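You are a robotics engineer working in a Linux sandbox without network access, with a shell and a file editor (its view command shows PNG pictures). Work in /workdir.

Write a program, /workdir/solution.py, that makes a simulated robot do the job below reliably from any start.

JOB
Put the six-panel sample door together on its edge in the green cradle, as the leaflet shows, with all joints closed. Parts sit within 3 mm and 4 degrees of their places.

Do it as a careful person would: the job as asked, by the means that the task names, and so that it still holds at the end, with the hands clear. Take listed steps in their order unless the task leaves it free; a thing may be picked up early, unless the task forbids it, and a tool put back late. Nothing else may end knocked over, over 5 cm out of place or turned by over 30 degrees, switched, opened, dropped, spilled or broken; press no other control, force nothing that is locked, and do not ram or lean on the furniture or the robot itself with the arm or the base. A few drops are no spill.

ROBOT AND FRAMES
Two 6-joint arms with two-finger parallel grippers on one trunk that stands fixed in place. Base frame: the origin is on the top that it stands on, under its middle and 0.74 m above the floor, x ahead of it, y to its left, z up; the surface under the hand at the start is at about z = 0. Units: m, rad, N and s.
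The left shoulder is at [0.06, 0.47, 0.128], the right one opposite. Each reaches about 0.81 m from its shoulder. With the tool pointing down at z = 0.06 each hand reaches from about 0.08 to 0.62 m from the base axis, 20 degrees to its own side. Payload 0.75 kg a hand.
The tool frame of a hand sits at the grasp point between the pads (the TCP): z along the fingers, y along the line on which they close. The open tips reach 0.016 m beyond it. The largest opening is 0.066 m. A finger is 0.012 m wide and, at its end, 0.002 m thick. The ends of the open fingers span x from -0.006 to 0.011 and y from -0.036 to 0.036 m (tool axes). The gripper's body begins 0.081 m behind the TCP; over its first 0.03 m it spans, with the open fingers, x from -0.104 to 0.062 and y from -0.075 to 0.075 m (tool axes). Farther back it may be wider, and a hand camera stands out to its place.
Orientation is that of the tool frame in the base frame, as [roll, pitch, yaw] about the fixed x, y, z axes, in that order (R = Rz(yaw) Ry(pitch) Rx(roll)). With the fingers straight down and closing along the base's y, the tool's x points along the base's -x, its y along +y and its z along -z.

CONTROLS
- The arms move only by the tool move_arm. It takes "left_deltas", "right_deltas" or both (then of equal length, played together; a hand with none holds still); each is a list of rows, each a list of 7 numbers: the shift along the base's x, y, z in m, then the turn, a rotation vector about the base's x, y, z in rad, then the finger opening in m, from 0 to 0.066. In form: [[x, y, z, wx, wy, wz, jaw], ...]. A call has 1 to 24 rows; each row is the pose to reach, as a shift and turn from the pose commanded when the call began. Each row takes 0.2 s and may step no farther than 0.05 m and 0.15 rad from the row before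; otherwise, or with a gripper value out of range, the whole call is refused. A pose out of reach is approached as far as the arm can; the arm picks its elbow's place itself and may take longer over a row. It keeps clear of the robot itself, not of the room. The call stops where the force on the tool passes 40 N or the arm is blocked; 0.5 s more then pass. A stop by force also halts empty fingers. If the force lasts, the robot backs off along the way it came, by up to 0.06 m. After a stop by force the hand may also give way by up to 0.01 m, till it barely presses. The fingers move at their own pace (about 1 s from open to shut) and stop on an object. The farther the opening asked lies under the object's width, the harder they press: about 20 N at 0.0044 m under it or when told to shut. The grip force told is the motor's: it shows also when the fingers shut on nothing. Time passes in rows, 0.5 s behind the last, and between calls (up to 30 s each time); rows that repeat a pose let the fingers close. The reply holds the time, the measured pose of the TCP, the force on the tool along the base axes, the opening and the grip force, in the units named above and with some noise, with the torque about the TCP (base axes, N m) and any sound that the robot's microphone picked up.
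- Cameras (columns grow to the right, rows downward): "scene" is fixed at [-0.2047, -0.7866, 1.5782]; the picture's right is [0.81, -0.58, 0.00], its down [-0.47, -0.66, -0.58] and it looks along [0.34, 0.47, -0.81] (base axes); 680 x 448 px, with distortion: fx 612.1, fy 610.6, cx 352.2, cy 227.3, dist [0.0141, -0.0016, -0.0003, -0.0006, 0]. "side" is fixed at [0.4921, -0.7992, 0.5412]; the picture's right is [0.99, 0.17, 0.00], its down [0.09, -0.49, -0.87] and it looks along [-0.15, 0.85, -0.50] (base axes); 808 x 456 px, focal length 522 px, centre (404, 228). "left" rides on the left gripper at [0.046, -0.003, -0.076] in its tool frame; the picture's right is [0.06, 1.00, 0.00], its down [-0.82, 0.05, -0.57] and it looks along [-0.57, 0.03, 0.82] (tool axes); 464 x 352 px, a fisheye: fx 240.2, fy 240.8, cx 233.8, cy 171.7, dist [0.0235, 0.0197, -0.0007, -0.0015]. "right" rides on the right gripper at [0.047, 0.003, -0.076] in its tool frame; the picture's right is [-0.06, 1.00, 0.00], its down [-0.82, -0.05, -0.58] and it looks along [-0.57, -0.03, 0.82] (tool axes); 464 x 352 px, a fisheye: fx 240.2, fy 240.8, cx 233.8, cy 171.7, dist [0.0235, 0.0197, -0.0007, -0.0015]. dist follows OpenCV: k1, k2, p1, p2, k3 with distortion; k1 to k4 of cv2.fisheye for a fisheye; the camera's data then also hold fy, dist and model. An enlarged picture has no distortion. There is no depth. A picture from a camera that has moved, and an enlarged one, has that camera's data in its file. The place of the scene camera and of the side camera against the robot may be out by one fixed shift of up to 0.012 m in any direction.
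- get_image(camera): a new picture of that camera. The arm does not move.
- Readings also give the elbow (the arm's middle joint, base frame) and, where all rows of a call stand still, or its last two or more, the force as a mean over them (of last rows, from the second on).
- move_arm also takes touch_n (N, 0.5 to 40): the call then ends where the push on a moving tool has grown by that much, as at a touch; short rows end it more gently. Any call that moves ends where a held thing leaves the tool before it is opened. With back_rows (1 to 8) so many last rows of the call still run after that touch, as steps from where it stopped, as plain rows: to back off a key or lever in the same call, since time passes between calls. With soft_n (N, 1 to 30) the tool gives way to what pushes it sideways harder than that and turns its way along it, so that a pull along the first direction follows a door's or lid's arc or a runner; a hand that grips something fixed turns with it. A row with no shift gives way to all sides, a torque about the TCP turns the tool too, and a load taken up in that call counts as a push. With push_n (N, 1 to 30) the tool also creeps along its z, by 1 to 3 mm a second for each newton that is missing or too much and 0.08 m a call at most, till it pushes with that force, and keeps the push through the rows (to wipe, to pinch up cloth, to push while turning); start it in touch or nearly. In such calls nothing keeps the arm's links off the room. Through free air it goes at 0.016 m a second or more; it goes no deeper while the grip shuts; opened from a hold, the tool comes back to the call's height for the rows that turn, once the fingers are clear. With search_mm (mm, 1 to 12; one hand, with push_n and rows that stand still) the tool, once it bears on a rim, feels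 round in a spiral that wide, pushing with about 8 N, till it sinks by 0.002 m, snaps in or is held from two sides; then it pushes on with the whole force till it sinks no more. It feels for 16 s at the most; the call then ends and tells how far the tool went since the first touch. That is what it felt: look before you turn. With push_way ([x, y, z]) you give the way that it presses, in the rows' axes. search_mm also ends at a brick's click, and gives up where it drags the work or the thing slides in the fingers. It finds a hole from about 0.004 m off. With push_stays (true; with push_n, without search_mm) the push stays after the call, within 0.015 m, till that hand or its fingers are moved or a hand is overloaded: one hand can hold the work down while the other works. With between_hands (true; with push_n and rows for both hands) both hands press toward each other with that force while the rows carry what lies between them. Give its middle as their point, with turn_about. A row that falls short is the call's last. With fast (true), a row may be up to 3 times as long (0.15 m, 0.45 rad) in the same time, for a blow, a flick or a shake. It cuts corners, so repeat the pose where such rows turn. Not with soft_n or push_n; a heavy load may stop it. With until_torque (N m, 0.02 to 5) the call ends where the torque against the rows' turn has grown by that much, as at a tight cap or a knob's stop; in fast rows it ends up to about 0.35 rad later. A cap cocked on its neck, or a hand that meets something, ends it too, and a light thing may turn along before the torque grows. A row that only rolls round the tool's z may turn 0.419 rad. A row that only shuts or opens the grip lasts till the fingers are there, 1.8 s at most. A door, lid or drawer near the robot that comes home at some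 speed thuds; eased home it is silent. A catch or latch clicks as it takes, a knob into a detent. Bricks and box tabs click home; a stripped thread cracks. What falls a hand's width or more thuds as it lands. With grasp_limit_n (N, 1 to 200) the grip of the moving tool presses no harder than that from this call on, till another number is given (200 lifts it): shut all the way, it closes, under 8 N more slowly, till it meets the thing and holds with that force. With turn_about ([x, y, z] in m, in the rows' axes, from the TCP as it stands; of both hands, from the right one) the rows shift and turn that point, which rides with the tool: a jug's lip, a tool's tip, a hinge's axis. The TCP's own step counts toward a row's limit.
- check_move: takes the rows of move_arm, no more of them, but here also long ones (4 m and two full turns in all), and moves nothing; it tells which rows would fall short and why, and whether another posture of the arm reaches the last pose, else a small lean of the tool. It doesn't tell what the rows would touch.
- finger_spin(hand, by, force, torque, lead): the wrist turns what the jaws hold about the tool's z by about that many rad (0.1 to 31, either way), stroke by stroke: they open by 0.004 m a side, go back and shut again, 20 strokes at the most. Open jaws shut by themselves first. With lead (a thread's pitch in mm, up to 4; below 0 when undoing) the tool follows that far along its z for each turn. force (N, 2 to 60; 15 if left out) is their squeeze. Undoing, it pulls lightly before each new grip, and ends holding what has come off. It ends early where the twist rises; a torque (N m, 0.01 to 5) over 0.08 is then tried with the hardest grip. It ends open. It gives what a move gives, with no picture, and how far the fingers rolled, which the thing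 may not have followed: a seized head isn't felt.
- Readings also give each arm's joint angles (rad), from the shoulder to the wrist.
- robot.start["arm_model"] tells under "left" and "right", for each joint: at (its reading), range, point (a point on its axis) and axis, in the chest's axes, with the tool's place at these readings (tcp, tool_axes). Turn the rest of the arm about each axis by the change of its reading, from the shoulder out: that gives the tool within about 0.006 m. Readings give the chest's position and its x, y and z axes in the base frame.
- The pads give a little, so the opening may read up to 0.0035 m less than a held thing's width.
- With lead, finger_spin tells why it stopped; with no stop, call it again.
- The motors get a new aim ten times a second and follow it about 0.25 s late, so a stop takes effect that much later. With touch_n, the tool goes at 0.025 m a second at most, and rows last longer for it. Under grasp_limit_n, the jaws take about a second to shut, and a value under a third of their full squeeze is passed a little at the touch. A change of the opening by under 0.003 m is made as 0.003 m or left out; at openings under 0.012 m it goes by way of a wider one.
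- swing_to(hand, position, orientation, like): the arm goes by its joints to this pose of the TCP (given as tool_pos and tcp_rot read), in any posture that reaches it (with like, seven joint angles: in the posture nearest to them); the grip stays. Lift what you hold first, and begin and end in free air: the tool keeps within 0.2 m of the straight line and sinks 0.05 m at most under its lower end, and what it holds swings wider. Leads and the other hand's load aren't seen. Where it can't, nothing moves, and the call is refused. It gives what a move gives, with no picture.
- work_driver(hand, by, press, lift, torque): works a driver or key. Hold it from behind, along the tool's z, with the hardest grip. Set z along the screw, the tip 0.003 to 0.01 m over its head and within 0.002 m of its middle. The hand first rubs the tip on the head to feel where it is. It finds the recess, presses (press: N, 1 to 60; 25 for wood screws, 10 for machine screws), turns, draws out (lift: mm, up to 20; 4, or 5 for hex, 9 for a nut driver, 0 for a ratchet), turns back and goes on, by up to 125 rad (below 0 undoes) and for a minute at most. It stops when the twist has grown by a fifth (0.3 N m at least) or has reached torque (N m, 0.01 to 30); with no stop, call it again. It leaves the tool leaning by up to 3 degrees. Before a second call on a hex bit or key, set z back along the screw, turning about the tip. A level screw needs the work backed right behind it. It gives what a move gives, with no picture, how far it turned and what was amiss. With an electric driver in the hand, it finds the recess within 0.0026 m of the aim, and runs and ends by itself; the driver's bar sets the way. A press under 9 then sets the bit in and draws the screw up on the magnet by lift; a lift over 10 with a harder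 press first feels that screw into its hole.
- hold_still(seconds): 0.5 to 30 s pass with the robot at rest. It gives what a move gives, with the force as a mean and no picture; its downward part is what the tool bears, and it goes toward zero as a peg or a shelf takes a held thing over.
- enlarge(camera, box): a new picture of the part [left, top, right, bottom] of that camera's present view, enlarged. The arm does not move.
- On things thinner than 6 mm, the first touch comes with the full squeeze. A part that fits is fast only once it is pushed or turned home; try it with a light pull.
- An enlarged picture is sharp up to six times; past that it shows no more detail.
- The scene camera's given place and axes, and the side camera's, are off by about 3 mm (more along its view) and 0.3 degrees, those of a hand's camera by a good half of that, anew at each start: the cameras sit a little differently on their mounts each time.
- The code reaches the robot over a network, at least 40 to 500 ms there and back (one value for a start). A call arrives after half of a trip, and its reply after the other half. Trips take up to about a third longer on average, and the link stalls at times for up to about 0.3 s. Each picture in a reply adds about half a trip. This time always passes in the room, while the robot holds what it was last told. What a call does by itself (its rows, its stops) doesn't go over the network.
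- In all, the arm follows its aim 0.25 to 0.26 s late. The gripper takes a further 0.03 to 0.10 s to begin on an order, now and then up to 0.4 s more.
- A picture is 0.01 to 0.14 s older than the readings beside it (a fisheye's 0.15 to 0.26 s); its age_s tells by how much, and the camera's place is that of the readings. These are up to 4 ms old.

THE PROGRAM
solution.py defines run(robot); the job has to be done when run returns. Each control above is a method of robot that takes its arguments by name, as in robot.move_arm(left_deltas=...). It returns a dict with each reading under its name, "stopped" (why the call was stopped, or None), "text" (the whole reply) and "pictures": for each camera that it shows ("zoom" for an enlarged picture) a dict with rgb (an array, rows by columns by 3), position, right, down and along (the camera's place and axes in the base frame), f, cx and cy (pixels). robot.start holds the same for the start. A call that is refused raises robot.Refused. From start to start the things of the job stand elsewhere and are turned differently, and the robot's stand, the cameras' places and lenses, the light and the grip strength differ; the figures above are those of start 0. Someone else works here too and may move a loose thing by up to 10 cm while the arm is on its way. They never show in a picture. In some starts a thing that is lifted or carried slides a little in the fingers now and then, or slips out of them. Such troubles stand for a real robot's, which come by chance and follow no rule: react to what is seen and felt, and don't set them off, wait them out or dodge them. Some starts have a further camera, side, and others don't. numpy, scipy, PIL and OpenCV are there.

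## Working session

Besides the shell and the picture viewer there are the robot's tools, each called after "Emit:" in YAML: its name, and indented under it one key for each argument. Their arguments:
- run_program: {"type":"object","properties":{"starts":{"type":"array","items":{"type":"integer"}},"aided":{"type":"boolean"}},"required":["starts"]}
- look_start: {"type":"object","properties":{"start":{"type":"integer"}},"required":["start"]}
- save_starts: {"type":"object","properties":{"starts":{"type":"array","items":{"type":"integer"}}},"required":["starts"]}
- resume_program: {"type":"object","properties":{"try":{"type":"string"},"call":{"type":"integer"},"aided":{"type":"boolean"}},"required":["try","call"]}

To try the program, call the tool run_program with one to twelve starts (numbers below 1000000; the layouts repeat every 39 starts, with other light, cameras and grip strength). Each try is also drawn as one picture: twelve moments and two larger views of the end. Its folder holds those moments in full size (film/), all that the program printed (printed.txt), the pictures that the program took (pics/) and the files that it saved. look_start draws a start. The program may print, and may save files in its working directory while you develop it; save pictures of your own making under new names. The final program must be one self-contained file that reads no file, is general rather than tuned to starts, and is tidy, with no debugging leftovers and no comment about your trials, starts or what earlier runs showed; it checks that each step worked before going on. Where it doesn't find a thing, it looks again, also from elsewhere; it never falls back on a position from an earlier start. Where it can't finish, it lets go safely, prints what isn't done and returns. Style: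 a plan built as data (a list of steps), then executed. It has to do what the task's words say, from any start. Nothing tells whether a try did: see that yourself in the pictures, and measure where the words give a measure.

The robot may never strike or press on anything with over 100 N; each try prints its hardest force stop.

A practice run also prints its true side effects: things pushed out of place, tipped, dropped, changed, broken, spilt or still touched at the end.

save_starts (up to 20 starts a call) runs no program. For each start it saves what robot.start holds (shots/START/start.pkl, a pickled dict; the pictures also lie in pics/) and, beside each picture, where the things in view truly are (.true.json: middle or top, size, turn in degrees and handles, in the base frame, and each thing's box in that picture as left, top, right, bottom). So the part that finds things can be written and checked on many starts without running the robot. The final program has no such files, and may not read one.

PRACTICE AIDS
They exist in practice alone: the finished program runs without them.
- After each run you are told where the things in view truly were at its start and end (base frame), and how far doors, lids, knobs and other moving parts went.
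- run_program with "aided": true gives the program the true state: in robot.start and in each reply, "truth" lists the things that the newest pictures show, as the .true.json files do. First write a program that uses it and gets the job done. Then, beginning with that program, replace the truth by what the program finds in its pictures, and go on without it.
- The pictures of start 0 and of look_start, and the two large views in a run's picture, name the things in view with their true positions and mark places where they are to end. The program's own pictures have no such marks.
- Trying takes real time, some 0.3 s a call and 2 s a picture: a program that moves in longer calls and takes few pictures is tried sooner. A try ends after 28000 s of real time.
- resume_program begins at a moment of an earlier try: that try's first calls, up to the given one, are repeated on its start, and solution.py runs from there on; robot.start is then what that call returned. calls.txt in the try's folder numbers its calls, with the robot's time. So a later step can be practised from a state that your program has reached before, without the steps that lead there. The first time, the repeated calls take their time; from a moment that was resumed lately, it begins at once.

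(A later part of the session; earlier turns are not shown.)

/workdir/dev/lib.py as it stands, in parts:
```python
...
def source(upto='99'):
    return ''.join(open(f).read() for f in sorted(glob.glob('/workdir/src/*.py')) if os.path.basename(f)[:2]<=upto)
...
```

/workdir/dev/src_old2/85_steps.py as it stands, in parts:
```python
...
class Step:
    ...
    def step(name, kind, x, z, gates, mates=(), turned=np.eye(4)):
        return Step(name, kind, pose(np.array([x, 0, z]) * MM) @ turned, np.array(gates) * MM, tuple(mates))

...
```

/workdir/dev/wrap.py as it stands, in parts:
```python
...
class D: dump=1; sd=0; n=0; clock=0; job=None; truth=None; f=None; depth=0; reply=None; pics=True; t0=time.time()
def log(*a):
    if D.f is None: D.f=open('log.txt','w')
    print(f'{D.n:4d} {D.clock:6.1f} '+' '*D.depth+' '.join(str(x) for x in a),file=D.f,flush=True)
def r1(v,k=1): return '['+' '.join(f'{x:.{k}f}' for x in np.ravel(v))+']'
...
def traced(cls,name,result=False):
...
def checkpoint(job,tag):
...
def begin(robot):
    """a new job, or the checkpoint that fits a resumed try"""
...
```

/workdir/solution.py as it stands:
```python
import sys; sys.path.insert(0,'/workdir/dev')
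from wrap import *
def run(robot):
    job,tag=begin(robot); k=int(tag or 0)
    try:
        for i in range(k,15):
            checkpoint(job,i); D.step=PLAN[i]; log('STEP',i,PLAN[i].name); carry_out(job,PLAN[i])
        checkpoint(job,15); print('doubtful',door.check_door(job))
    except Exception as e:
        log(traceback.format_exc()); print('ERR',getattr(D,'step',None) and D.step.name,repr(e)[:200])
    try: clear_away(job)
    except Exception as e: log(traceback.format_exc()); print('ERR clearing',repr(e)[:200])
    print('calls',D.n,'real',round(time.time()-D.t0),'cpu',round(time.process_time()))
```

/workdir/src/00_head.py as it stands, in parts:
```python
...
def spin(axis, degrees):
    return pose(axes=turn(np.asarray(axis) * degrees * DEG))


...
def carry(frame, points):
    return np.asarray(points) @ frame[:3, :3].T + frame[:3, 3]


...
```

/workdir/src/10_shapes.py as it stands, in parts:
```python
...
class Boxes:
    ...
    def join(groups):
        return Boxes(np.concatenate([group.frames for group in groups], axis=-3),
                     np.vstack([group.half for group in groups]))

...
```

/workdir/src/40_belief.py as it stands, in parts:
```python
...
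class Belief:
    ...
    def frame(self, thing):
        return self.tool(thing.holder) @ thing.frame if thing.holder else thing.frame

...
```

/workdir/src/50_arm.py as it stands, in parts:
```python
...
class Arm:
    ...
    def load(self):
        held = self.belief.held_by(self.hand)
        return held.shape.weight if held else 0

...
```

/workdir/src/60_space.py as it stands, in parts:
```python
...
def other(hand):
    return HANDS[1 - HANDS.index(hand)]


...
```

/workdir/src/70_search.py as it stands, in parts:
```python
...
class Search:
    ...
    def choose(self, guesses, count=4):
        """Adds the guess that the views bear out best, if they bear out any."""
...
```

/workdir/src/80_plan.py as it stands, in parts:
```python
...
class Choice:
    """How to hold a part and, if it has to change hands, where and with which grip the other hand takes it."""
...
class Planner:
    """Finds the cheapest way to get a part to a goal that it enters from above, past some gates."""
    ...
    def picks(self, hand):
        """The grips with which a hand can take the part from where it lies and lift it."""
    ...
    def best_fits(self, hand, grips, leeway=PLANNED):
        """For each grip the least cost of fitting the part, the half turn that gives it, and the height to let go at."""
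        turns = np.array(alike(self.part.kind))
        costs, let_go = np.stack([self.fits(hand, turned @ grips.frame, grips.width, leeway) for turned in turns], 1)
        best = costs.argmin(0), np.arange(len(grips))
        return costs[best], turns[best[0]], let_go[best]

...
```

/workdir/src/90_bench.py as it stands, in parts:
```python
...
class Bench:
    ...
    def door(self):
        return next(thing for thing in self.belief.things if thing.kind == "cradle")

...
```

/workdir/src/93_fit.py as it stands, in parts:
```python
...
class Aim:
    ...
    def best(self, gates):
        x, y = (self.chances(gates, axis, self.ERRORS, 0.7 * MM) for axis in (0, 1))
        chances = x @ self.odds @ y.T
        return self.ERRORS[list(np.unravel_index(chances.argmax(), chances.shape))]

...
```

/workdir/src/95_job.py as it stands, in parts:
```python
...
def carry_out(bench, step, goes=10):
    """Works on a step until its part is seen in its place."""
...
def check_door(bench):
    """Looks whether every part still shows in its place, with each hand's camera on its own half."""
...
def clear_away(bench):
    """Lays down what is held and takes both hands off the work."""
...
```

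```bash
cd /workdir; cat src/93_fit.py src/95_job.py; cat dev/wrap.py dev/lib.py dev/t_plan.py
```

```text
# ---------------------------------------------------------------- fitting parts

# How far a part that is down in its place may lie off it.
SEATED = {"stile": spread((0.3, 0.3, 0.25), (0.6, 0.06, 0.1)), "rail": spread((0.5, 0.8, 0.3), (0.7, 0.3, 1)),
          "muntin": spread((0.6, 0.8, 0.4), (2, 0.4, 0.6)), "panel": spread((1, 0.8, 0.8), (1, 0.6, 0.6))}


class Aim:
    """Learns from hits and misses by how much the pictures mislead along the door's x and y."""
    ERRORS = np.linspace(-4, 4, 41) * MM

    def __init__(self):
        odds = np.exp(-0.5 * (self.ERRORS / (0.9 * MM)) ** 2) + 0.02
        self.odds = np.outer(odds, odds)

    def chances(self, gates, axis, offsets, blur):
        """For each error along an axis, the chance of passing some gates with these seen offsets."""
        play = min(gate.play[axis] for gate in gates)
        return ndtr((play - np.abs(offsets[:, None] - self.ERRORS)) / blur)

    def best(self, gates):
        x, y = (self.chances(gates, axis, self.ERRORS, 0.7 * MM) for axis in (0, 1))
        chances = x @ self.odds @ y.T
        return self.ERRORS[list(np.unravel_index(chances.argmax(), chances.shape))]

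    def note(self, gate, offsets, passed):
        chances = np.outer(*(self.chances([gate], axis, offsets[:, axis], 0.5 * MM).min(0) for axis in (0, 1)))
        self.odds *= chances + 0.01 if passed else 1 - 0.8 * chances


class Fitting:
    """Lowers a held part into the door while the other hand's camera watches."""
    ABOVE = 0.03

    def __init__(self, bench, step, part):
        self.bench, self.belief, self.step, self.part = bench, bench.belief, step, part
        self.hand, self.watcher, self.arm = part.holder, other(part.holder), bench.arms[part.holder]
        self.turned = bench.planner(step, part).best_fits(self.hand, present_grip(part), AS_HELD)[1][0]
        self.axes, self.top = bench.door.frame[:3, :3], step.gates[0].height
        self.aim = Aim()

    def tool_at(self, rise, aside=(0, 0), tilt=0.0):
        goal = moved(self.bench.goal(self.step), np.r_[self.axes @ [*aside, rise], tilt * self.axes[:, 1]])
        return goal @ self.turned @ inverse(self.part.frame)

    def offsets(self):
        """How far both lower corners of the part are from their goals, in the door's axes."""
        goal = self.bench.goal(self.step)
        corners = goal[:3, 3] + [[-1, 0, -1], [1, 0, -1]] * self.part.shape.high @ self.axes.T
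        return (carry(self.belief.frame(self.part) @ inverse(goal @ self.turned), corners) - corners) @ self.axes

    def gates_ahead(self):
        height = self.offsets()[:, 2].max()
        return [gate for gate in self.step.gates if gate.height <= height + 2.5 * MM]

    def lowest(self):
        """How far down the hand can go with the part as it sits in the fingers now."""
        grip = present_grip(self.part)
        planner = self.bench.planner(self.step, self.part)
        return planner.fits(self.hand, self.turned @ grip.frame, grip.width, AS_HELD)[1][0]

    def joints(self):
        """Points around where the part meets the door, as far as the watcher can see that."""
        points = near_piece(self.part.kind, self.bench.goal(self.step), self.watcher, 0.012)
        points = points[np.argsort(points[:, 2])[:4]]
        return np.vstack([points + (self.top + 0.025) * EZ, points + (self.step.gates[-1].height + 0.002) * EZ])

    def observe(self):
        piece = near_piece(self.part.kind, self.belief.frame(self.part), self.watcher)
        self.bench.look(self.watcher, np.vstack([piece, self.joints()]))
        self.bench.look(self.hand)

    def press_to(self, rise, aside, pace):
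        """Moves the part where it may touch the door, and sees what has come of it."""
        self.arm.slide(self.tool_at(rise, aside), pace, free=False)
        self.belief.loosen_grip(self.part, 0.7, 2.5)
        for thing in self.bench.placed.values():
            if family(thing.kind) == "rail":
                foot = shifted(self.bench.door.frame @ thing.place, -SHOULDER * MM * EZ)
                self.belief.loosen_thing(thing, spread((0.15, 0.1, 0.05), (0.3, 0.3, 0.1)), foot)
        self.observe()

    def lift_clear(self, height):
        """Raises the part out of the door, whose rails then stand upright again."""
        self.arm.slide(shifted(self.arm.tool, max(self.top + height - self.offsets()[:, 2].min(), 0) * EZ), 0.2, free=False)
        self.belief.loosen_grip(self.part, 0.7, 2.5)
        self.bench.steady()

    def approach(self):
        bench = self.bench
        bench.park(self.watcher)
        bench.go_to(self.hand, self.tool_at(self.top + self.ABOVE))
        check_held(bench, self.part)
        tools = np.array([self.tool_at(rise) for rise in (self.top, min(self.lowest(), self.top))])
        postures = self.belief.solve(self.hand, tools)[0]
        later = self.belief.copy()
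        later.angles[self.hand] = postures[0]
        space = Space(later, self.watcher)
        space.avoid(self.hand, np.vstack([self.arm.angles, postures]))
        head_on = abs(self.belief.camera(self.hand)[:3, 2] @ self.axes[:, 1]) > 0.6
        bench.face_door(self.watcher, self.joints(), 1.1 if head_on else 0.25, space)
        self.belief.loosen_grip(self.part, 1.5, 2)
        self.observe()
        self.arm.slide(self.tool_at(self.top + 0.01))
        self.observe()

    def toe_in(self, gate, aside):
        """Dips one end past a gate and eases the rail on that side away with it, so that the other end is free."""
        for rise, along, dip in ((5.5, -0.8, 3), (0, -0.8, 3), (0, 2.3, 3), (-3.5, 2, 0)):
            self.arm.slide(self.tool_at(gate.height + rise * MM, aside + [gate.lead * along * MM, 0],
                                        gate.lead * dip * MM / self.part.shape.high[0]), 0.06, free=False)

    def stroke(self, gates):
        """Lines the part up above some gates and lowers it past them. Tells whether it got through."""
        rise, half, aside = gates[0].height + 0.003, self.part.shape.high, self.aim.best(gates)
        if self.offsets()[:, 2].min() < rise - 0.002:
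            self.press_to(rise + 0.002, aside, 0.2)
        within = np.clip(0.5 * np.min([gate.play for gate in gates], axis=0), 0.8 * MM, 1.2 * MM)
        within = np.r_[within[::-1], 2 * MM, np.minimum(1.1 * MM / half[[0, 2, 0]], 0.02)]
        focus = inverse(self.tool_at(0)) @ pose(self.bench.goal(self.step)[:3, 3] - half[2] * EZ)
        self.arm.settle(self.tool_at(rise, aside), within, focus)
        offsets = self.offsets()
        if gates[0].lead:
            self.toe_in(gates[0], aside)
        self.press_to(gates[-1].height - 0.0065, aside, 0.06)
        ahead = [gate.height for gate in self.gates_ahead()]
        for gate in gates:
            self.aim.note(gate, offsets, gate.height not in ahead)
            if gate.height in ahead:
                return False
        return True

    def thread(self):
        """Works the part past all gates. After every second miss it starts anew, for it may be wedged."""
        misses = 0
        while ahead := self.gates_ahead():
            if misses == 8 or self.lowest() == np.inf:
                self.lift_clear(self.ABOVE)
                raise Trouble(f"the {self.step.name} does not go in")
            if not self.stroke([gate for gate in ahead if gate.height > ahead[0].height - 0.008]):
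                misses += 1
                if misses % 2 == 0:
                    self.lift_clear(0.006)
                    self.observe()

    def run(self):
        self.approach()
        self.thread()
        aside = np.clip(self.offsets()[:, :2].mean(0), -MM, MM)
        self.press_to(min(self.lowest(), self.offsets()[:, 2].min()) or -0.004, aside, 0.15)
        self.belief.hand_to(self.part, None)
        let_go(self.bench, self.hand)
        self.part.place = self.step.place @ self.turned
        self.bench.park(self.hand)


def is_seated(bench, part, watcher):
    """Looks whether a part is down in its place; from other spots too, if a picture leaves doubt."""
    def piece(hand, around=0.0):
        return near_piece(part.kind, bench.door.frame @ part.place, hand, around)

    def seen_down(hand):
        bench.belief.put(part, bench.door, shifted(part.place, 3 * MM * EZ), spread((0.7, 0.5, 4), (0.7, 1.2, 0.5)))
        support = bench.look(hand, piece(hand, 0.005)).get(part, 0)
        return support > 0.55 and np.abs(near_piece(part.kind, part.frame, hand) - piece(hand))[:, 2].max() < 2 * MM

    bench.steady()
    for hand in [watcher, other(watcher)][:1 + (part.kind == "stile")]:
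        for attempt in range(hand != watcher, 4):
            if attempt:
                bench.park(other(hand))
                bench.face_door(hand, piece(hand, 0.005))
            if seen_down(hand):
                break
        else:
            return False
    return True


# ---------------------------------------------------------------- the job

def lying_in_place(bench, step):
    """A loose part that has come to lie in a step's place, if there is one."""
    for part, turned in itertools.product(bench.loose_parts(step.kind), alike(step.kind)):
        off = carry(part.frame, part.shape.corners) - carry(bench.door.frame @ step.place @ turned, part.shape.corners)
        if not part.holder and np.abs(off).max() < 2.5 * MM:
            part.place = step.place @ turned
            return part
    return None


def advance(bench, step):
    """One go at a step, from whatever state it is in."""
    if bench.belief.lacking():
        survey(bench)
    part = lying_in_place(bench, step)
    if part is None:
        part = bench.belief.held_by("left") or bench.belief.held_by("right")
        if part is None:
            part, choice = choose_part(bench, step)
            pick(bench, part, choice)
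        bring_to_hand(bench, step, part)
        fitting = Fitting(bench, step, part)
        fitting.run()
        if not is_seated(bench, part, fitting.watcher):
            raise Lost(part)
    bench.belief.tie(part, bench.door, part.place, SEATED[family(part.kind)])
    bench.placed[step.name] = part


def carry_out(bench, step, goes=10):
    """Works on a step until its part is seen in its place."""
    trouble = None
    for _ in range(goes):
        try:
            if isinstance(trouble, Lost):
                relocate(bench, step, trouble.part)
            elif trouble:
                bench.back_off()
            return advance(bench, step)
        except Trouble as caught:
            trouble = caught
            print(f"{step.name}: {trouble}")
    raise trouble


def check_door(bench):
    """Looks whether every part still shows in its place, with each hand's camera on its own half."""
    support = dict.fromkeys(bench.placed.values(), 0.0)
    for hand, _ in itertools.product(HANDS * 2, range(2)):
        if min(support.values()) < 0.5:
            points = [carry(part.frame, part.shape.corners) for part, share in support.items() if share < 0.5]
            points = min(points, key=lambda corners: np.linalg.norm(corners.mean(0) - bench.belief.chain[hand].shoulder))
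            bench.park(other(hand))
            bench.face_door(hand, points)
            for part, share in bench.look(hand).items():
                if part in support:
                    support[part] = max(support[part], share)
    return [name for name, part in bench.placed.items() if support[part] < 0.5]


def clear_away(bench):
    """Lays down what is held and takes both hands off the work."""
    for _ in range(3):
        try:
            bench.back_off()
            for part in bench.loose_parts():
                if part.holder:
                    put_down(bench, part)
            for hand in HANDS:
                bench.park(hand)
            return
        except Trouble as trouble:
            print(trouble)


def run(robot):
    bench, doubtful = Bench(robot), []
    try:
        for step in PLAN:
            carry_out(bench, step)
        doubtful = check_door(bench)
    except Trouble as trouble:
        print(f"Giving up: {trouble}")
    finally:
        clear_away(bench)
    undone = [step.name for step in PLAN if step.name not in bench.placed] + doubtful
    print("Not seen in place: " + ", ".join(undone) if undone else "The door is together.")
# dev harness: logs to files, overlays, checkpoints
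import os; os.environ['OMP_NUM_THREADS']='1'; os.environ['OPENBLAS_NUM_THREADS']='1'
import sys,time,pickle,traceback,glob; sys.path.insert(0,'/workdir/dev')
from belief0 import *
cv2.setNumThreads(1)
class D: dump=1; sd=0; n=0; clock=0; job=None; truth=None; f=None; depth=0; reply=None; pics=True; t0=time.time()
def log(*a):
    if D.f is None: D.f=open('log.txt','w')
    print(f'{D.n:4d} {D.clock:6.1f} '+' '*D.depth+' '.join(str(x) for x in a),file=D.f,flush=True)
def r1(v,k=1): return '['+' '.join(f'{x:.{k}f}' for x in np.ravel(v))+']'
def six(e): return r1(np.asarray(e)/spread(1,1))
def record(*a):
    with open('rec.pkl','ab') as f: pickle.dump(a,f)
def records(run):
    out=[]
    with open(f'/workdir/runs/{run}/rec.pkl','rb') as f:
        while True:
            try: out.append(pickle.load(f))
            except EOFError: return out
class R:
    def __init__(s,robot,start=None): s.r=robot; s.start=start or robot.start; s.Refused=robot.Refused
    def __getattr__(s,k):
        def f(**kw):
            o=getattr(s.r,k)(**kw); D.n+=1; D.clock=o.get('clock',D.clock)
            if o.get('truth'): D.truth=o['truth']
            record('call',D.n,k,kw,{a:b for a,b in o.items() if a not in('pictures','truth')},{c:{a:b for a,b in p.items() if a!='rgb'} for c,p in o.get('pictures',{}).items()})
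            if k=='move_arm':
                D.reply=o; h='left' if 'left_deltas' in kw else 'right'
                t=[l for l in o['text'].splitlines() if 'sound' in l.lower() or 'short' in l.lower() or 'heard' in l.lower()]
                if o['stopped'] or t: log('!!',h,o['stopped'],t,'F',r1(o[h+'_contact_force']))
            return o
        return f
def short(a):
    if isinstance(a,Step): return a.name
    if isinstance(a,Thing): return a.kind
    if isinstance(a,str): return a
    if isinstance(a,Choice): return f'cost {a.cost:.1f} {a.hand} w{a.grip.width*1e3:.0f} at {r1(carry(a.grip.frame,PAD)*1e3,0)} z{r1(a.grip.frame[:3,2],2)}'+('' if a.meeting is None else f' meet {r1(a.meeting[:3,3]*1e3,0)} next w{a.next_grip.width*1e3:.0f} at {r1(carry(a.next_grip.frame,PAD)*1e3,0)} z{r1(a.next_grip.frame[:3,2],2)}')
    return ''
def traced(cls,name,result=False):
    f=getattr(cls,name)
    def g(*a,**k):
        log(name,*[short(x) for x in a if short(x)]); D.depth+=1
        try:
            r=f(*a,**k)
            if result: log('->',r)
            return r
        except Trouble as e: log('TROUBLE in',name,e); raise
        finally: D.depth-=1
    setattr(cls,name,g)
    if cls is door: globals()[name]=g
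def state(B):
    out=[]; st=getattr(D,'step',None)
    for t in B.things:
        if t.holder or (st and t.place is not None and t not in D.job.placed.values()):
            cr=D.job.door.frame; s=''
            if st and st.kind==t.kind and all(m in D.job.placed for m in st.mates):
                F=inverse(cr)@B.frame(t); G=inverse(cr)@D.job.goal(st)
                e=min((gap(F,G@S) for S in alike(t.kind)),key=lambda e:np.linalg.norm(e[3:]))
                if np.linalg.norm(e[3:])<.5 and np.linalg.norm(e[:2])<.03:
                    J=adjoint(inverse(pose(B.frame(t)[:3,3],cr[:3,:3])))@(B.gain(t)-B.gain(D.job.door))
                    s='off '+six(e)+(' sd '+six(np.sqrt(np.diag(J@B.cov@J.T))) if D.sd else '')
            out.append(s)
    return ' '.join(out)
def freeze(B):
    b=B.copy()
    for t in b.things: t.shape=None
    return b
def thaw(b):
    for t in b.things: t.shape=SHAPES[t.kind]
    return b
def load_see(run,n):
    b,p,png=pickle.load(open(f'/workdir/runs/{run}/see/{n:04d}.pkl','rb')); p.rgb=cv2.imdecode(png,1).astype(np.float32)+4
    return thaw(b),p
_see=Belief.see
def see(B,pic):
    if D.job is None or B is not D.job.belief or getattr(D,'quiet',0): return _see(B,pic)
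    if D.dump:
        os.makedirs('see',exist_ok=True); p=copy.copy(pic); p.rgb=None
        pickle.dump((freeze(B),p,cv2.imencode('.png',np.clip(pic.rgb-3.5,0,255).astype(np.uint8))[1]),open(f'see/{D.n:04d}.pkl','wb'))
    keep={}; _fit=B.fit
    def fit(p,w): keep['f']=_fit(p,w); return keep['f']
    B.fit=fit; held={t:t.frame.copy() for t in B.things if t.holder}; tool=B.tool(pic.hand)
    try: sup=_see(B,pic)
    finally: del B.fit
    f=keep.get('f')
    if D.pics:
        os.makedirs('ov',exist_ok=True); im=draw(pic,f.edges,f.matched) if f else np.clip(pic.rgb,0,255).astype(np.uint8)
        cv2.putText(im,f'{D.n} {pic.hand[0]}',(4,16),0,.55,(255,255,0),1,cv2.LINE_AA); Image.fromarray(im).save(f'ov/{D.n:04d}.jpg',quality=88)
    log('see',pic.hand[0],' '.join(f"{'*' if t.holder else ''}{t.kind.replace(' ','')[:6]}:{v*10:.0f}" for t,v in sup.items() if t.holder or v<.6),
        'dT',r1(np.array([np.linalg.norm(x) for x in gap(B.tool(pic.hand),tool).reshape(2,3)])/[MM,DEG]),*['slip '+six(gap(t.frame@pose(carry(inverse(F),PAD)),F@pose(carry(inverse(F),PAD)))) for t,F in held.items()],state(B))
    return sup
Belief.see=see
_review=Search.review
def review(s):
    D.quiet=1
    try: _review(s)
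    finally: D.quiet=0
Search.review=review
_settle=Arm.settle
def settle_(s,goal,within,focus=np.eye(4),**k):
    n=D.n; e0=gap(s.tool@focus,goal@focus); r=_settle(s,goal,within,focus,**k); log('settle',D.n-n,f'{r:.1f}',six(e0),'->',six(gap(s.tool@focus,goal@focus))); return r
Arm.settle=settle_
_jaw=Arm.set_jaw
def set_jaw(s,o):
    r=_jaw(s,o); log('jaw',s.hand[0],f'{o*1e3:.0f} -> {s.opening*1e3:.1f} F {D.reply[s.hand+"_finger_force"]}'); return r
Arm.set_jaw=set_jaw
_follow=Arm.follow
def follow(s,path,pace=1.0,free=True,**k):
    q0=s.angles; c0=s.chain.solve(s.command)[0]; sag=s.softness.learnt
    r=_follow(s,path,pace,free,**k)
    record('follow',D.n,s.hand,q0,c0,np.array(path[-2:]),None,s.angles,sag,pace,free,getattr(s.belief.held_by(s.hand),'kind',None),r)
    if not free: log('push',s.hand[0],'lag',six(gap(s.chain.tool(s.angles),s.chain.tool(path[-1]))),'F',r1(D.reply[s.hand+'_contact_force']),state(s.belief))
    return r
Arm.follow=follow
for n in('survey','examine','pick','hand_over','grasp','relocate','find_groove','let_go','press_down','put_down','find_in_door','find_in_hand','check_door','stripes','is_seated'):
    if hasattr(door,n): traced(door,n,n in('stripes','is_seated','check_door'))
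traced(Fitting,'approach')
_stroke=Fitting.stroke
def stroke(s,gates):
    log('stroke',[round(g.height*1e3) for g in gates],'aim',r1(s.aim.best(gates)*1e3)); r=_stroke(s,gates); log('stroked',r,r1(s.offsets()*1e3)); return r
Fitting.stroke=stroke
door.print=lambda *a: log('CAUGHT',*a)
def checkpoint(job,tag):
    rs={h:a.robot for h,a in job.arms.items()}
    for a in job.arms.values(): a.robot=None
    os.makedirs('ck',exist_ok=True); sh=[(t,t.shape) for t in job.belief.things]
    for t,_ in sh: t.shape=None
    pickle.dump((job,D.n),open(f'ck/{tag}.pkl','wb'))
    for t,s in sh: t.shape=s
    for h,a in job.arms.items(): a.robot=rs[h]
    log('CHECKPOINT',tag)
def restore(path,robot=None):
    job,n=pickle.load(open(path,'rb'))
    for t in job.belief.things:
        t.shape=SHAPES[t.kind]
        for k,v in vars(Thing(t.kind,None,None)).items(): vars(t).setdefault(k,v)
    for a in job.arms.values():
        if len(a.softness.cov)==12: a.softness.cov=np.pad(a.softness.cov,(0,6))
    if robot is not None:
        for a in job.arms.values(): a.robot=robot
        D.n=n; D.job=job
    return job
def begin(robot):
    """a new job, or the checkpoint that fits a resumed try"""
    r=R(robot)
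    if 'arm_model' in robot.start and robot.start.get('clock',0)<1:
        record('start',{a:b for a,b in robot.start.items() if a!='pictures'},{c:{a:b for a,b in p.items() if a!='rgb'} for c,p in robot.start['pictures'].items()})
        D.job=Bench(r); return D.job,None
    def miss(p):
        b=restore(p).belief; return sum(np.linalg.norm(b.chain[h].tool(b.angles[h])-read_tool(robot.start,h)) for h in HANDS)
    path=min(open('/workdir/dev/resume.txt').read().split(),key=miss); return restore(path,r),os.path.basename(path)[:-4]

import glob,os,sys,types
def source(upto='99'):
    return ''.join(open(f).read() for f in sorted(glob.glob('/workdir/src/*.py')) if os.path.basename(f)[:2]<=upto)
def load(path=None):
    m=types.ModuleType('door'); sys.modules['door']=m
    for f in sorted(glob.glob((path or '/workdir/src')+'/*.py')): exec(compile(open(f).read(),f,'exec'),m.__dict__)
    return m
import os; os.environ['OMP_NUM_THREADS']='1'; os.environ['OPENBLAS_NUM_THREADS']='1'
import sys,pickle; sys.path.insert(0,'/workdir/dev')
from belief0 import *
def desc(T): return f"z{np.round(T[:3,2],2)} x{np.round(T[:3,0],1)}"
for s in eval(sys.argv[1]):
    B=pickle.load(open(f'/workdir/dev/beliefs/{s}.pkl','rb')); cr=[t for t in B.things if t.kind=='cradle'][0]
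    for t in B.things:
        if t.kind=='stile' and t.frame[0,2]<0: t.frame=t.frame@spin(EY,180)
        if t.kind=='end rail' and t.frame[1,0]>0: t.frame=t.frame@spin(EZ,180)
    print('start',s,cr.frame[:2,3]*1e3)
    for st in PLAN:
        t0=time.time(); best=Choice(np.inf); goal=cr.frame@st.place; bp=None
        for part in [t for t in B.things if t.kind==st.kind and t.place is None]:
            P=Planner(B,part,goal,st.gates)
            for h in HANDS:
                c=P.choose(h,P.picks(h),best)
                if c is not best: best,bp,BP=c,part,P
        if bp is None: print('  ',st.name,'NO PLAN'); bp=part
        else:
            g=best.grip if best.meeting is None else best.next_grip; h=best.hand if best.meeting is None else other(best.hand)
            c,tu,lg=BP.best_fits(h,np.array([g],GRIP).view(np.recarray))
            print(f"  {st.name:20s} {time.time()-t0:4.1f}s cost {best.cost:5.1f} {best.hand[0]}{'' if best.meeting is None else '>'+h[0]} pick {desc(bp.frame@best.grip.frame)} at {np.round(carry(best.grip.frame,PAD)*1e3)} fit {c[0]:.1f} w{g.width*1e3:.0f} {desc(st.place@tu[0]@g.frame)} at {np.round(carry(tu[0]@g.frame,PAD)*1e3)} letgo {lg[0]*1e3:.0f}",flush=True)
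        bp.frame=goal; bp.place=st.place
```

```bash
cd /workdir; cat dev/belief0.py | head -60; ls dev/beliefs | wc -l
cat > dev/t_plan.py <<'EOF'
import os; os.environ['OMP_NUM_THREADS']='1'; os.environ['OPENBLAS_NUM_THREADS']='1'
import sys,pickle; sys.path.insert(0,'/workdir/dev')
from belief0 import *
def desc(T): return f"z{np.round(T[:3,2],2)} x{np.round(T[:3,0],1)}"
V=len(sys.argv)>2
for s in eval(sys.argv[1]):
    B=pickle.load(open(f'/workdir/dev/beliefs/{s}.pkl','rb')); cr=[t for t in B.things if t.kind=='cradle'][0]
    for t in B.things:
        t.shape=SHAPES[t.kind]
        if t.kind=='stile' and t.frame[0,2]<0: t.frame=t.frame@spin(EY,180)
        if t.kind=='end rail' and t.frame[1,0]>0: t.frame=t.frame@spin(EZ,180)
    out=[]
    for st in PLAN:
        t0=time.time(); best=Choice(np.inf); goal=cr.frame@st.place; bp=None
        for part in [t for t in B.things if t.kind==st.kind and t.place is None]:
            P=Planner(B,part,goal,np.array([g.height for g in st.gates]))
            for h in HANDS:
                c=P.choose(h,P.picks(h),best)
                if c is not best: best,bp,BP=c,part,P
        if bp is None: out.append(f'NO({st.name} {np.round(part.frame[:2,3]*1e3)})'); bp=part
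        else:
            out.append(f"{best.cost:.0f}{'' if best.meeting is None else 'h'}")
            if V:
                g=best.grip if best.meeting is None else best.next_grip; h=best.hand if best.meeting is None else other(best.hand)
                c,tu,lg=BP.best_fits(h,np.array([g],GRIP).view(np.recarray))
                print(f"  {st.name:20s} {time.time()-t0:4.1f}s cost {best.cost:5.1f} {best.hand[0]}{'' if best.meeting is None else '>'+h[0]} pick {desc(bp.frame@best.grip.frame)} at {np.round(carry(best.grip.frame,PAD)*1e3)} fit {c[0]:.1f} w{g.width*1e3:.0f} {desc(st.place@tu[0]@g.frame)} at {np.round(carry(tu[0]@g.frame,PAD)*1e3)} letgo {lg[0]*1e3:.0f}",flush=True)
        bp.frame=goal; bp.place=st.place
    print(s,' '.join(out),flush=True)
EOF
(python dev/t_plan.py 'range(39)' > /tmp/plan_all.txt 2>&1 &) ; python -c "
import sys; sys.path.insert(0,'dev'); import lib; open('solution.py','w').write(lib.source())"; wc solution.py; sleep 60; cat /tmp/plan_all.txt
```

```text
# free-camera fitting used to measure shapes and the arms' errors
import sys,time,pickle,json; sys.path.insert(0,'/workdir/dev'); import lib
lib.load(); from door import *
import door
from PIL import Image
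np.set_printoptions(linewidth=200,suppress=True,precision=2)
KIND={'door stile':'stile','large door panel':'large panel','small door panel':'small panel','panel rest':'rest','door leaflet':'leaflet'}
def true_bodies(start):
    out=[]
    for t in json.load(open('/workdir/dev/truth0.json'))[str(start%39)]:
        k=KIND.get(t['name'],t['name'])
        if k in('rest','leaflet'): continue
        T=pose(t['centre'])@spin(EZ,t['yaw'])
        if t['tilt']==90: T=T@spin(EX,-90)
        if 'panel' in k: T[2,3]=0.0423
        out.append([k,T])
    L=[T for k,T in out if k=='large panel']; S=[T for k,T in out if k=='small panel']
    for s in S:
        m=min(L,key=lambda T:np.linalg.norm(T[:3,3]-s[:3,3])); out.append(['rest',shifted(m,[0,0,-m[2,3]])])
    return out
def read_tool(st,h): return pose(st[h+'_tool_pos'],Rotation.from_euler('xyz',st[h+'_tcp_rot']).as_matrix())
def hand_bodies(tool,w):
    return [(FINGER,tool@pose([0,w/2,0])),(FINGER,tool@pose([0,-w/2,0],np.diag([1.,-1,1])))]
def draw(pic,edges,matched,shift=None,scale=1):
    im=np.clip(pic.rgb,0,255).astype(np.uint8); im=cv2.resize(im,None,fx=scale,fy=scale)
    for i in range(len(edges.pixel)):
        p=edges.pixel[i]+(0 if shift is None else shift[i])*edges.across[i]; a=(p+0.5-edges.along[i]*2)*scale-0.5; b=(p+0.5+edges.along[i]*2)*scale-0.5
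        col=((0,255,0) if edges.mixed[i] else (0,255,255)) if matched[i]>0.5 else ((255,0,0) if edges.mixed[i] else (255,0,255))
        cv2.line(im,tuple((a*16).astype(int).tolist()),tuple((b*16).astype(int).tolist()),col,1,cv2.LINE_AA,4)
    return im
def sheet(ims,cols,path='/tmp/m.png'):
    w=max(i.shape[1] for i in ims); h=max(i.shape[0] for i in ims); rows=(len(ims)+cols-1)//cols
    S=Image.new('RGB',(w*cols,h*rows))
    for k,m in enumerate(ims): S.paste(Image.fromarray(m),((k%cols)*w,(k//cols)*h))
    if S.width>2000: S=S.resize((2000,int(S.height*2000/S.width)),Image.LANCZOS)
    S.save(path)
rng=np.random.default_rng(0)
def fit_free(p,things,sig_cam,sig_thing,e0=np.zeros(6),wide=True):
    """camera error e (tool-origin, base axes) and planar thing errors"""
    pic=Picture(p['name'],p); h=p['name']; tool0=read_tool(p['st'],h); M=inverse(tool0)@pic.frame
    n=len(things); G=np.r_[sig_cam,np.tile(sig_thing,n)]; u=np.zeros(6+3*n)
    for rnd in range(3):
        x=G*u; tool=moved(tool0,e0+x[:6])
        bodies=[(SHAPES[k],moved(T,np.r_[x[6+3*i:8+3*i],0,0,0,x[8+3*i]])) for i,(k,T) in enumerate(things)]+hand_bodies(tool,p['st'][h+'_gripper_width'])
        E=Edges(pic,tool@M,bodies,np.arange(n))
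        if len(E.pixel)<3: return dict(e=e0,matched=np.zeros(0))
        J=np.zeros((len(E.pixel),len(u))); J[:,:6]=-E.rows@adjoint(pose(tool[:3,3]))
        for i in range(n):
            m=E.body==i; J[m,6+3*i:9+3*i]=(E.rows[m]@adjoint(pose(bodies[i][1][:3,3])))[:,[0,1,5]]
        B=J*G; off=-B@u; sd=np.linalg.norm(B,axis=1)
        if rnd==0 and wide:
            E.seek(np.clip(3*sd,5,110)); us=guess_widely(E,B,off,rng)
            rs=[settle(E,B,off,v,(4,3,2,1.5)) for v in us]; u=max(rs,key=lambda r:E.score(off+B@r[0],1.5*E.blur)-.5*r[0]@r[0])[0]
        else:
            E.seek(np.full(len(sd),10.)); u,info,matched=settle(E,B,off,u,(4,3,2,1.5,1.5))
    C=np.linalg.inv(info)*G*G[:,None]
    return dict(pic=pic,E=E,matched=matched,shift=off+B@u,e=e0+(G*u)[:6],x=G*u,C=C,J=J)
12
  2275  12926 111546 solution.py
0 7h 1 1 1 5h 11h 20 7 2 NO(middle muntin [400. 134.]) 5 5 3 0 7h
Traceback (most recent call last):
  File "/workdir/dev/t_plan.py", line 7, in <module>
    B=pickle.load(open(f'/workdir/dev/beliefs/{s}.pkl','rb')); cr=[t for t in B.things if t.kind=='cradle'][0]
                  ~~~~^^^^^^^^^^^^^^^^^^^^^^^^^^^^^^^^^^^^^^
FileNotFoundError: [Errno 2] No such file or directory: '/workdir/dev/beliefs/1.pkl'
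```

```bash
cd /workdir; ls dev/beliefs shots | tr '\n' ' '; python - <<'EOF'
import json
T=json.load(open('dev/truth0.json'))
print(len(T)); 
for t in T['0']: print(t)
EOF
ls runs | tail -30 | tr '\n' ' '; cat dev/plan_map.py
```

```text
dev/beliefs: 0.pkl 12.pkl 13.pkl 15.pkl 18.pkl 21.pkl 22.pkl 27.pkl 3.pkl 33.pkl 5.pkl 8.pkl  shots: 0 1 10 11 12 13 14 15 16 17 18 19 2 20 21 22 23 24 25 26 27 28 29 3 30 31 32 33 34 35 36 37 38 4 5 6 7 8 9 39
{'name': 'door stile', 'centre': [0.21, 0.015, 0.01], 'size': [0.4, 0.02, 0.032], 'yaw': -96.0, 'tilt': 90, 'foot_top_z': [0.0, 0.02], 'box': [269, 194, 371, 315]}
{'name': 'door stile', 'centre': [0.308, 0.023, 0.01], 'size': [0.4, 0.02, 0.032], 'yaw': -95.0, 'tilt': 90, 'foot_top_z': [0.0, 0.02], 'box': [333, 195, 413, 318]}
{'name': 'end rail', 'centre': [0.329, 0.29, 0.01], 'size': [0.036, 0.02, 0.166], 'yaw': -93.0, 'tilt': 90, 'foot_top_z': [0.0, 0.02], 'box': [377, 178, 448, 197]}
{'name': 'middle rail', 'centre': [0.405, 0.41, 0.01], 'size': [0.032, 0.02, 0.166], 'yaw': -96.0, 'tilt': 90, 'foot_top_z': [0.0, 0.02], 'box': [417, 160, 484, 178]}
{'name': 'middle rail', 'centre': [0.209, 0.345, 0.01], 'size': [0.032, 0.02, 0.166], 'yaw': -89.0, 'tilt': 90, 'foot_top_z': [0.0, 0.02], 'box': [334, 166, 401, 182]}
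{'name': 'end rail', 'centre': [0.252, 0.512, 0.01], 'size': [0.036, 0.02, 0.166], 'yaw': -109.0, 'tilt': 90, 'foot_top_z': [0.0, 0.02], 'box': [374, 141, 426, 160]}
{'name': 'long muntin', 'centre': [0.66, 0.423, 0.012], 'size': [0.116, 0.02, 0.024], 'yaw': 118.0, 'tilt': 0, 'foot_top_z': [0.0, 0.024], 'box': [539, 160, 558, 177]}
{'name': 'short muntin', 'centre': [0.495, 0.569, 0.012], 'size': [0.068, 0.02, 0.024], 'yaw': 85.0, 'tilt': 0, 'foot_top_z': [0.0, 0.024], 'box': [483, 140, 494, 155]}
{'name': 'long muntin', 'centre': [0.521, -0.039, 0.012], 'size': [0.116, 0.02, 0.024], 'yaw': -99.0, 'tilt': 0, 'foot_top_z': [0.0, 0.024], 'box': [481, 253, 504, 299]}
{'name': 'large door panel', 'centre': [0.276, -0.302, 0.042], 'size': [0.117, 0.014, 0.064], 'yaw': -88.0, 'tilt': 0, 'foot_top_z': [0.01, 0.075], 'box': [287, 305, 320, 401]}
{'name': 'small door panel', 'centre': [0.181, -0.306, 0.042], 'size': [0.069, 0.014, 0.064], 'yaw': -88.0, 'tilt': 0, 'foot_top_z': [0.01, 0.075], 'box': [220, 311, 251, 380]}
{'name': 'large door panel', 'centre': [0.228, -0.304, 0.042], 'size': [0.117, 0.014, 0.064], 'yaw': -88.0, 'tilt': 0, 'foot_top_z': [0.01, 0.075], 'box': [249, 303, 288, 397]}
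{'name': 'large door panel', 'centre': [0.519, -0.332, 0.042], 'size': [0.117, 0.014, 0.064], 'yaw': -90.0, 'tilt': 0, 'foot_top_z': [0.01, 0.075], 'box': [479, 340, 495, 450]}
{'name': 'small door panel', 'centre': [0.567, -0.333, 0.042], 'size': [0.069, 0.014, 0.064], 'yaw': -90.0, 'tilt': 0, 'foot_top_z': [0.01, 0.075], 'box': [520, 358, 536, 438]}
{'name': 'large door panel', 'centre': [0.471, -0.332, 0.042], 'size': [0.117, 0.014, 0.064], 'yaw': -90.0, 'tilt': 0, 'foot_top_z': [0.01, 0.075], 'box': [439, 336, 457, 444]}
{'name': 'panel rest', 'centre': [0.228, -0.304, 0.01], 'size': [0.136, 0.136, 0.019], 'yaw': -88.0, 'tilt': 0, 'foot_top_z': [0.0, 0.019], 'box': [205, 325, 334, 415]}
012_start0 012_start13 012_start3 012_start8 013_start0 013_start13 013_start3 013_start8 014_start0 015_start13 016_start0 016_start13 016_start3 017_start13 018_start0 018_start13 018_start3 018_start8 019_start13 020_start13 021_start0 021_start13 021_start3 022_start13 023_start10 023_start11 023_start14 023_start4 023_start7 023_start9 # top view of a belief
import sys; sys.path.insert(0,'/workdir/dev')
from wrap import *
def topview(B,S=700):
    im=np.full((int(S*.9),int(S*1.3),3),230,np.uint8); P=lambda p:np.c_[(.65-p[:,1])*S,(.85-p[:,0])*S].astype(np.int32)
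    for t in B.things:
        bx=t.shape.boxes.at(B.frame(t))
        for F,h in zip(bx.frames,bx.half): cv2.polylines(im,[cv2.convexHull(P(carry(F,block(*h))))],True,(0,0,0),1)
    c=B.corner; cv2.polylines(im,[P(np.array([[0,c[1]],c[:2],[c[0],-.7]]))],False,(255,0,0),1)
    for h in HANDS: cv2.circle(im,tuple(P(B.chain[h].shoulder[None])[0].tolist()),20,(0,0,255),1)
    return im
if __name__=='__main__': sheet([topview(restore(f'/workdir/runs/{a}.pkl').belief) for a in sys.argv[1:]],2)
```

Emit:
run_program:
  starts: [16,17]

```text
start 16: the program ran to its end; ended at 1430 s after 836 calls; force stops 0; side effects: none; picture: runs/024_start16/film.png
truly, at the start (base frame, m): door stile middle [0.202, -0.05, 0.01], turned -100.0 degrees; door stile middle [0.319, -0.026, 0.01], turned -93.0 degrees; end rail middle [0.32, 0.225, 0.01], turned -78.0 degrees; middle rail middle [0.302, 0.387, 0.01], turned -77.0 degrees; middle rail middle [0.294, 0.309, 0.01], turned -84.0 degrees; end rail middle [0.315, 0.479, 0.01], turned -99.0 degrees; long muntin middle [0.565, 0.363, 0.012], turned -146.0 degrees; short muntin middle [0.547, 0.255, 0.012], turned 64.0 degrees; long muntin middle [0.457, 0.402, 0.012], turned 81.0 degrees; large door panel middle [0.324, -0.382, 0.042], turned -108.0 degrees; small door panel middle [0.233, -0.352, 0.042], turned -108.0 degrees; large door panel middle [0.278, -0.367, 0.042], turned -108.0 degrees; large door panel middle [0.502, -0.359, 0.042], turned -114.0 degrees; small door panel middle [0.546, -0.378, 0.042], turned -114.0 degrees; large door panel middle [0.458, -0.34, 0.042], turned -114.0 degrees; panel rest middle [0.278, -0.367, 0.01], turned -108.0 degrees
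truly, at the end (base frame, m): door stile middle [0.404, -0.03, 0.186], turned -90.0 degrees; door stile middle [0.403, -0.03, 0.028], turned -90.0 degrees; end rail middle [0.403, 0.152, 0.107], turned -90.0 degrees; middle rail middle [0.403, -0.074, 0.107], turned -90.0 degrees; middle rail middle [0.403, 0.014, 0.107], turned -90.0 degrees; end rail middle [0.404, -0.212, 0.107], turned 90.0 degrees; long muntin middle [0.404, -0.142, 0.107], turned -90.0 degrees; short muntin middle [0.403, -0.03, 0.107], turned 90.0 degrees; long muntin middle [0.403, 0.082, 0.107], turned -90.0 degrees; large door panel middle [0.403, 0.082, 0.069], turned 90.0 degrees; small door panel middle [0.403, -0.029, 0.144], turned 90.0 degrees; large door panel middle [0.404, -0.141, 0.144], turned 90.0 degrees; large door panel middle [0.403, 0.083, 0.144], turned -90.0 degrees; small door panel middle [0.403, -0.03, 0.069], turned -90.0 degrees; large door panel middle [0.404, -0.142, 0.069], turned 90.0 degrees; panel rest middle [0.281, -0.368, 0.01], turned -109.0 degrees
right muntin: a long muntin is not where it was
The door is together.

start 17: the program ran to its end; ended at 601 s after 267 calls; force stops 0; side effects: none; picture: runs/024_start17/film.png
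truly, at the start (base frame, m): door stile middle [0.202, 0.021, 0.01], turned -77.0 degrees; door stile middle [0.31, 0.033, 0.01], turned -87.0 degrees; end rail middle [0.267, 0.293, 0.01], turned -85.0 degrees; middle rail middle [0.399, 0.423, 0.01], turned -83.0 degrees; middle rail middle [0.35, 0.351, 0.01], turned -89.0 degrees; end rail middle [0.305, 0.501, 0.01], turned -78.0 degrees; long muntin middle [0.61, 0.357, 0.012], turned -84.0 degrees; short muntin middle [0.49, 0.522, 0.012], turned -51.0 degrees; long muntin middle [0.607, 0.504, 0.012], turned 154.0 degrees; large door panel middle [0.322, -0.345, 0.042], turned -112.0 degrees; small door panel middle [0.233, -0.309, 0.042], turned -112.0 degrees; large door panel middle [0.278, -0.327, 0.042], turned -112.0 degrees; large door panel middle [0.527, -0.321, 0.042], turned -102.0 degrees; small door panel middle [0.574, -0.332, 0.042], turned -102.0 degrees; large door panel middle [0.48, -0.311, 0.042], turned -102.0 degrees; panel rest middle [0.278, -0.327, 0.01], turned -112.0 degrees
truly, at the end (base frame, m): door stile middle [0.403, 0.02, 0.028], turned -90.0 degrees; door stile middle [0.308, 0.033, 0.01], turned -86.0 degrees; end rail middle [0.403, 0.202, 0.107], turned -89.0 degrees; middle rail middle [0.404, -0.024, 0.107], turned -90.0 degrees; middle rail middle [0.404, 0.064, 0.107], turned -89.0 degrees; end rail middle [0.364, 0.575, 0.01], turned -77.0 degrees; long muntin middle [0.61, 0.357, 0.012], turned -84.0 degrees; short muntin middle [0.49, 0.522, 0.012], turned -51.0 degrees; long muntin middle [0.607, 0.504, 0.012], turned 154.0 degrees; large door panel middle [0.322, -0.345, 0.042], turned -112.0 degrees; small door panel middle [0.233, -0.309, 0.042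], turned -112.0 degrees; large door panel middle [0.278, -0.327, 0.042], turned -112.0 degrees; large door panel middle [0.527, -0.321, 0.042], turned -102.0 degrees; small door panel middle [0.574, -0.332, 0.042], turned -102.0 degrees; large door panel middle [0.48, -0.311, 0.042], turned -102.0 degrees; panel rest middle [0.278, -0.327, 0.01], turned -112.0 degrees
bottom stile: a stile is not where it was
left end rail: a end rail is not where it was
right end rail: no end rail lies so that it can be taken and fitted
right end rail: no end rail lies so that it can be taken and fitted
right end rail: no end rail lies so that it can be taken and fitted
right end rail: no end rail lies so that it can be taken and fitted
right end rail: no end rail lies so that it can be taken and fitted
right end rail: no end rail lies so that it can be taken and fitted
right end rail: no end rail lies so that it can be taken and fitted
right end rail: no end rail lies so that it can be taken and fitted
right end rail: no end rail lies so that it can be taken and fitted
right end rail: no end rail lies so that it can be taken and fitted
Giving up: no end rail lies so that it can be taken and fitted
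Not seen in place: right end rail, lower left panel, lower middle panel, lower right panel, left muntin, middle muntin, right muntin, upper left panel, upper middle panel, upper right panel, top stile
```

View /workdir/runs/024_start17/film.png

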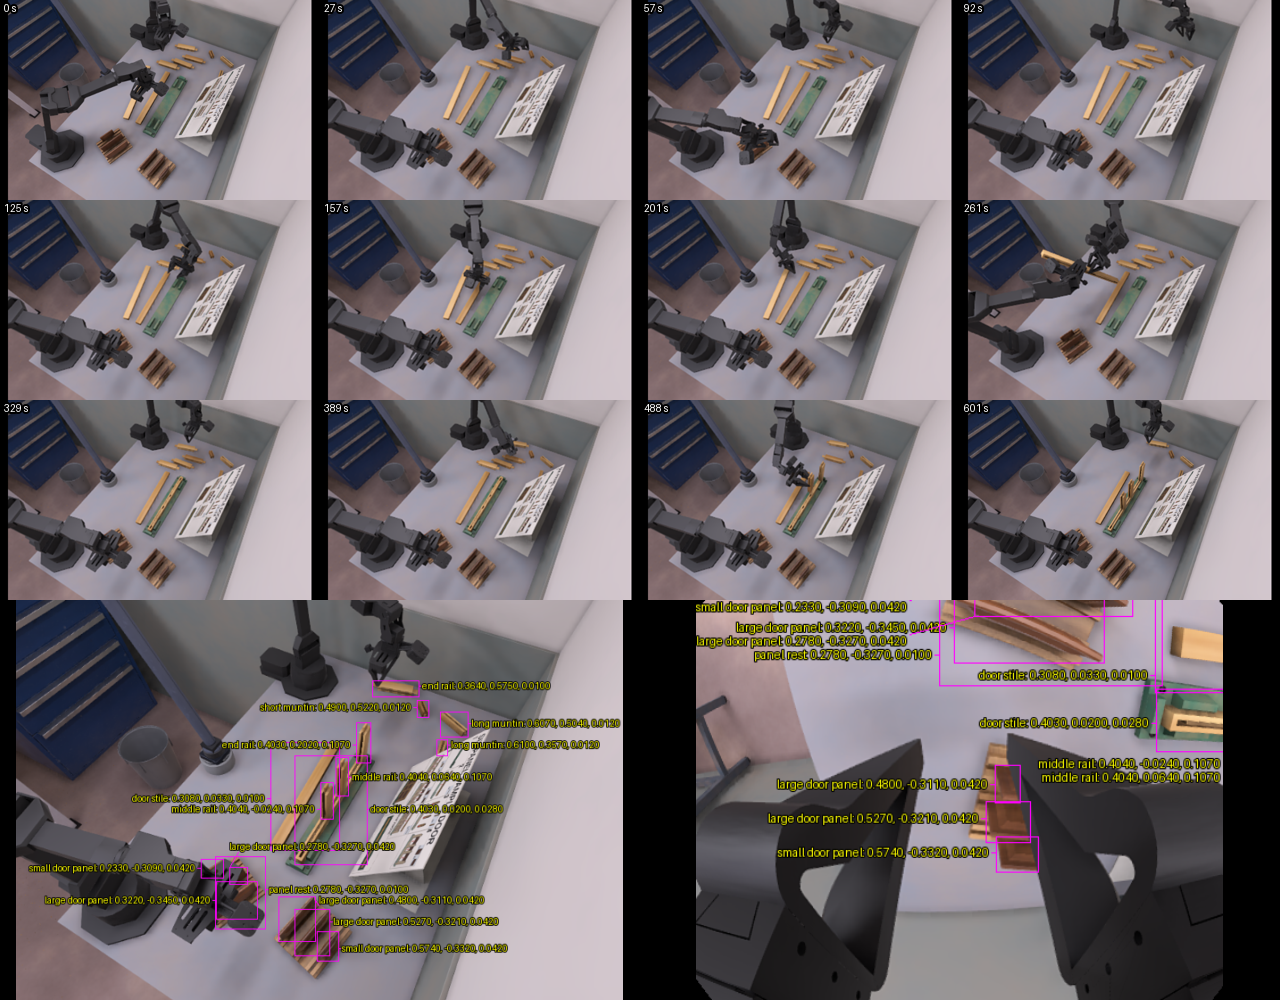

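```bash
cd /workdir; cp solution.py dev/single_024.py; python - <<'EOF'
p='dev/wrap.py'; s=open(p).read()
s=s.replace("traced(Fitting,'approach')","""_relocate=door.relocate
def relocate(job,step,part):
    checkpoint(job,f'{PLAN_INDEX[step.name]}_{job.belief.things.index(part)}_{D.n}'); log('LOST',part.kind,r1(job.belief.frame(part)[:3,3]*1e3,0))
    old=set(job.belief.things); _relocate(job,step,part)
    for t in set(job.belief.things)-old: log('FOUND',t.kind,r1(t.frame[:3,3]*1e3,0),'up',r1(t.frame[2,:3],2))
door.relocate=relocate; PLAN_INDEX={s.name:i for i,s in enumerate(PLAN)}
traced(Fitting,'approach')""")
open(p,'w').write(s)
EOF
cat > dev/driver.py <<'EOF'
import sys; sys.path.insert(0,'/workdir/dev')
from wrap import *
def run(robot):
    job,tag=begin(robot); tag=[int(x) for x in (tag or '0').split('_')]
    try:
        if len(tag)>1:
            D.step=PLAN[tag[0]]
            try: door.relocate(job,D.step,job.belief.things[tag[1]])
            except Trouble as e: log('CAUGHT',e)
        for i in range(tag[0],min(15,tag[0]+int(open('/workdir/dev/steps.txt').read()))):
            checkpoint(job,i); D.step=PLAN[i]; log('STEP',i,PLAN[i].name); carry_out(job,PLAN[i])
        if len(job.placed)==15: checkpoint(job,15); print('doubtful',door.check_door(job))
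    except Exception as e:
        log(traceback.format_exc()); print('ERR',getattr(D,'step',None) and D.step.name,repr(e)[:200]); checkpoint(job,f'{len(job.placed)}_fail'.replace('_fail','x'))
    try: clear_away(job)
    except Exception as e: log(traceback.format_exc()); print('ERR clearing',repr(e)[:200])
    print('calls',D.n,'real',round(time.time()-D.t0),'cpu',round(time.process_time()))
EOF
sed -i "s/tag=\[int(x) for x in (tag or '0').split('_')\]/tag=[int(x) for x in (tag or '0').rstrip('x').split('_')]/" dev/driver.py; echo 15 > dev/steps.txt; cp dev/driver.py solution.py; cat dev/top.py; df -h /workdir | tail -1; du -sh runs
```

```text
# one line a step: calls, hand-overs, strokes and troubles
import sys,re,glob
for d in sorted(glob.glob(f'/workdir/runs/{sys.argv[1]}')):
    out=[]; 
    for l in open(d+'/log.txt'):
        m=re.match(r' *(\d+) +[\d.]+ +(.*)',l)
        if not m: continue
        n,t=m.groups()
        if t.startswith('STEP'): out.append(f' |{t.split()[1]}@{n} ')
        elif t.startswith('pick'): out.append('P'+re.search('(left|right) w',t).group(1)[0])
        elif t.startswith('hand_over'): out.append('H')
        elif t.startswith('stroke '): out.append('.')
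        elif t.startswith('relocate'): out.append('R')
        elif t.startswith('survey'): out.append('S')
        elif t.startswith('press_down'): out.append(f'<press@{n}>')
        elif t.startswith('!!'): out.append(f'<{"DROP" if "held thing" in t else t[3:50]}@{n}>')
        elif t.startswith('CAUGHT'):
            w=t.split(': ',1)[-1]; w='lost '+w.split(' is ')[0][2:] if 'not where' in w else 'nogo' if 'not go in' in w else 'nopick' if 'lies so' in w else 'nohold' if 'not held' in w else w[:30]
            if out[-1]!=f'<{w}@{n}>': out.append(f'<{w}@{n}>')
        elif t=='-> False': out.append(f'<unseated@{n}>')
    print(d.split('/')[-1],''.join(out),'end@'+n)
/dev/vda        252G  5.1G   77G   7% /
3.1G	runs
```

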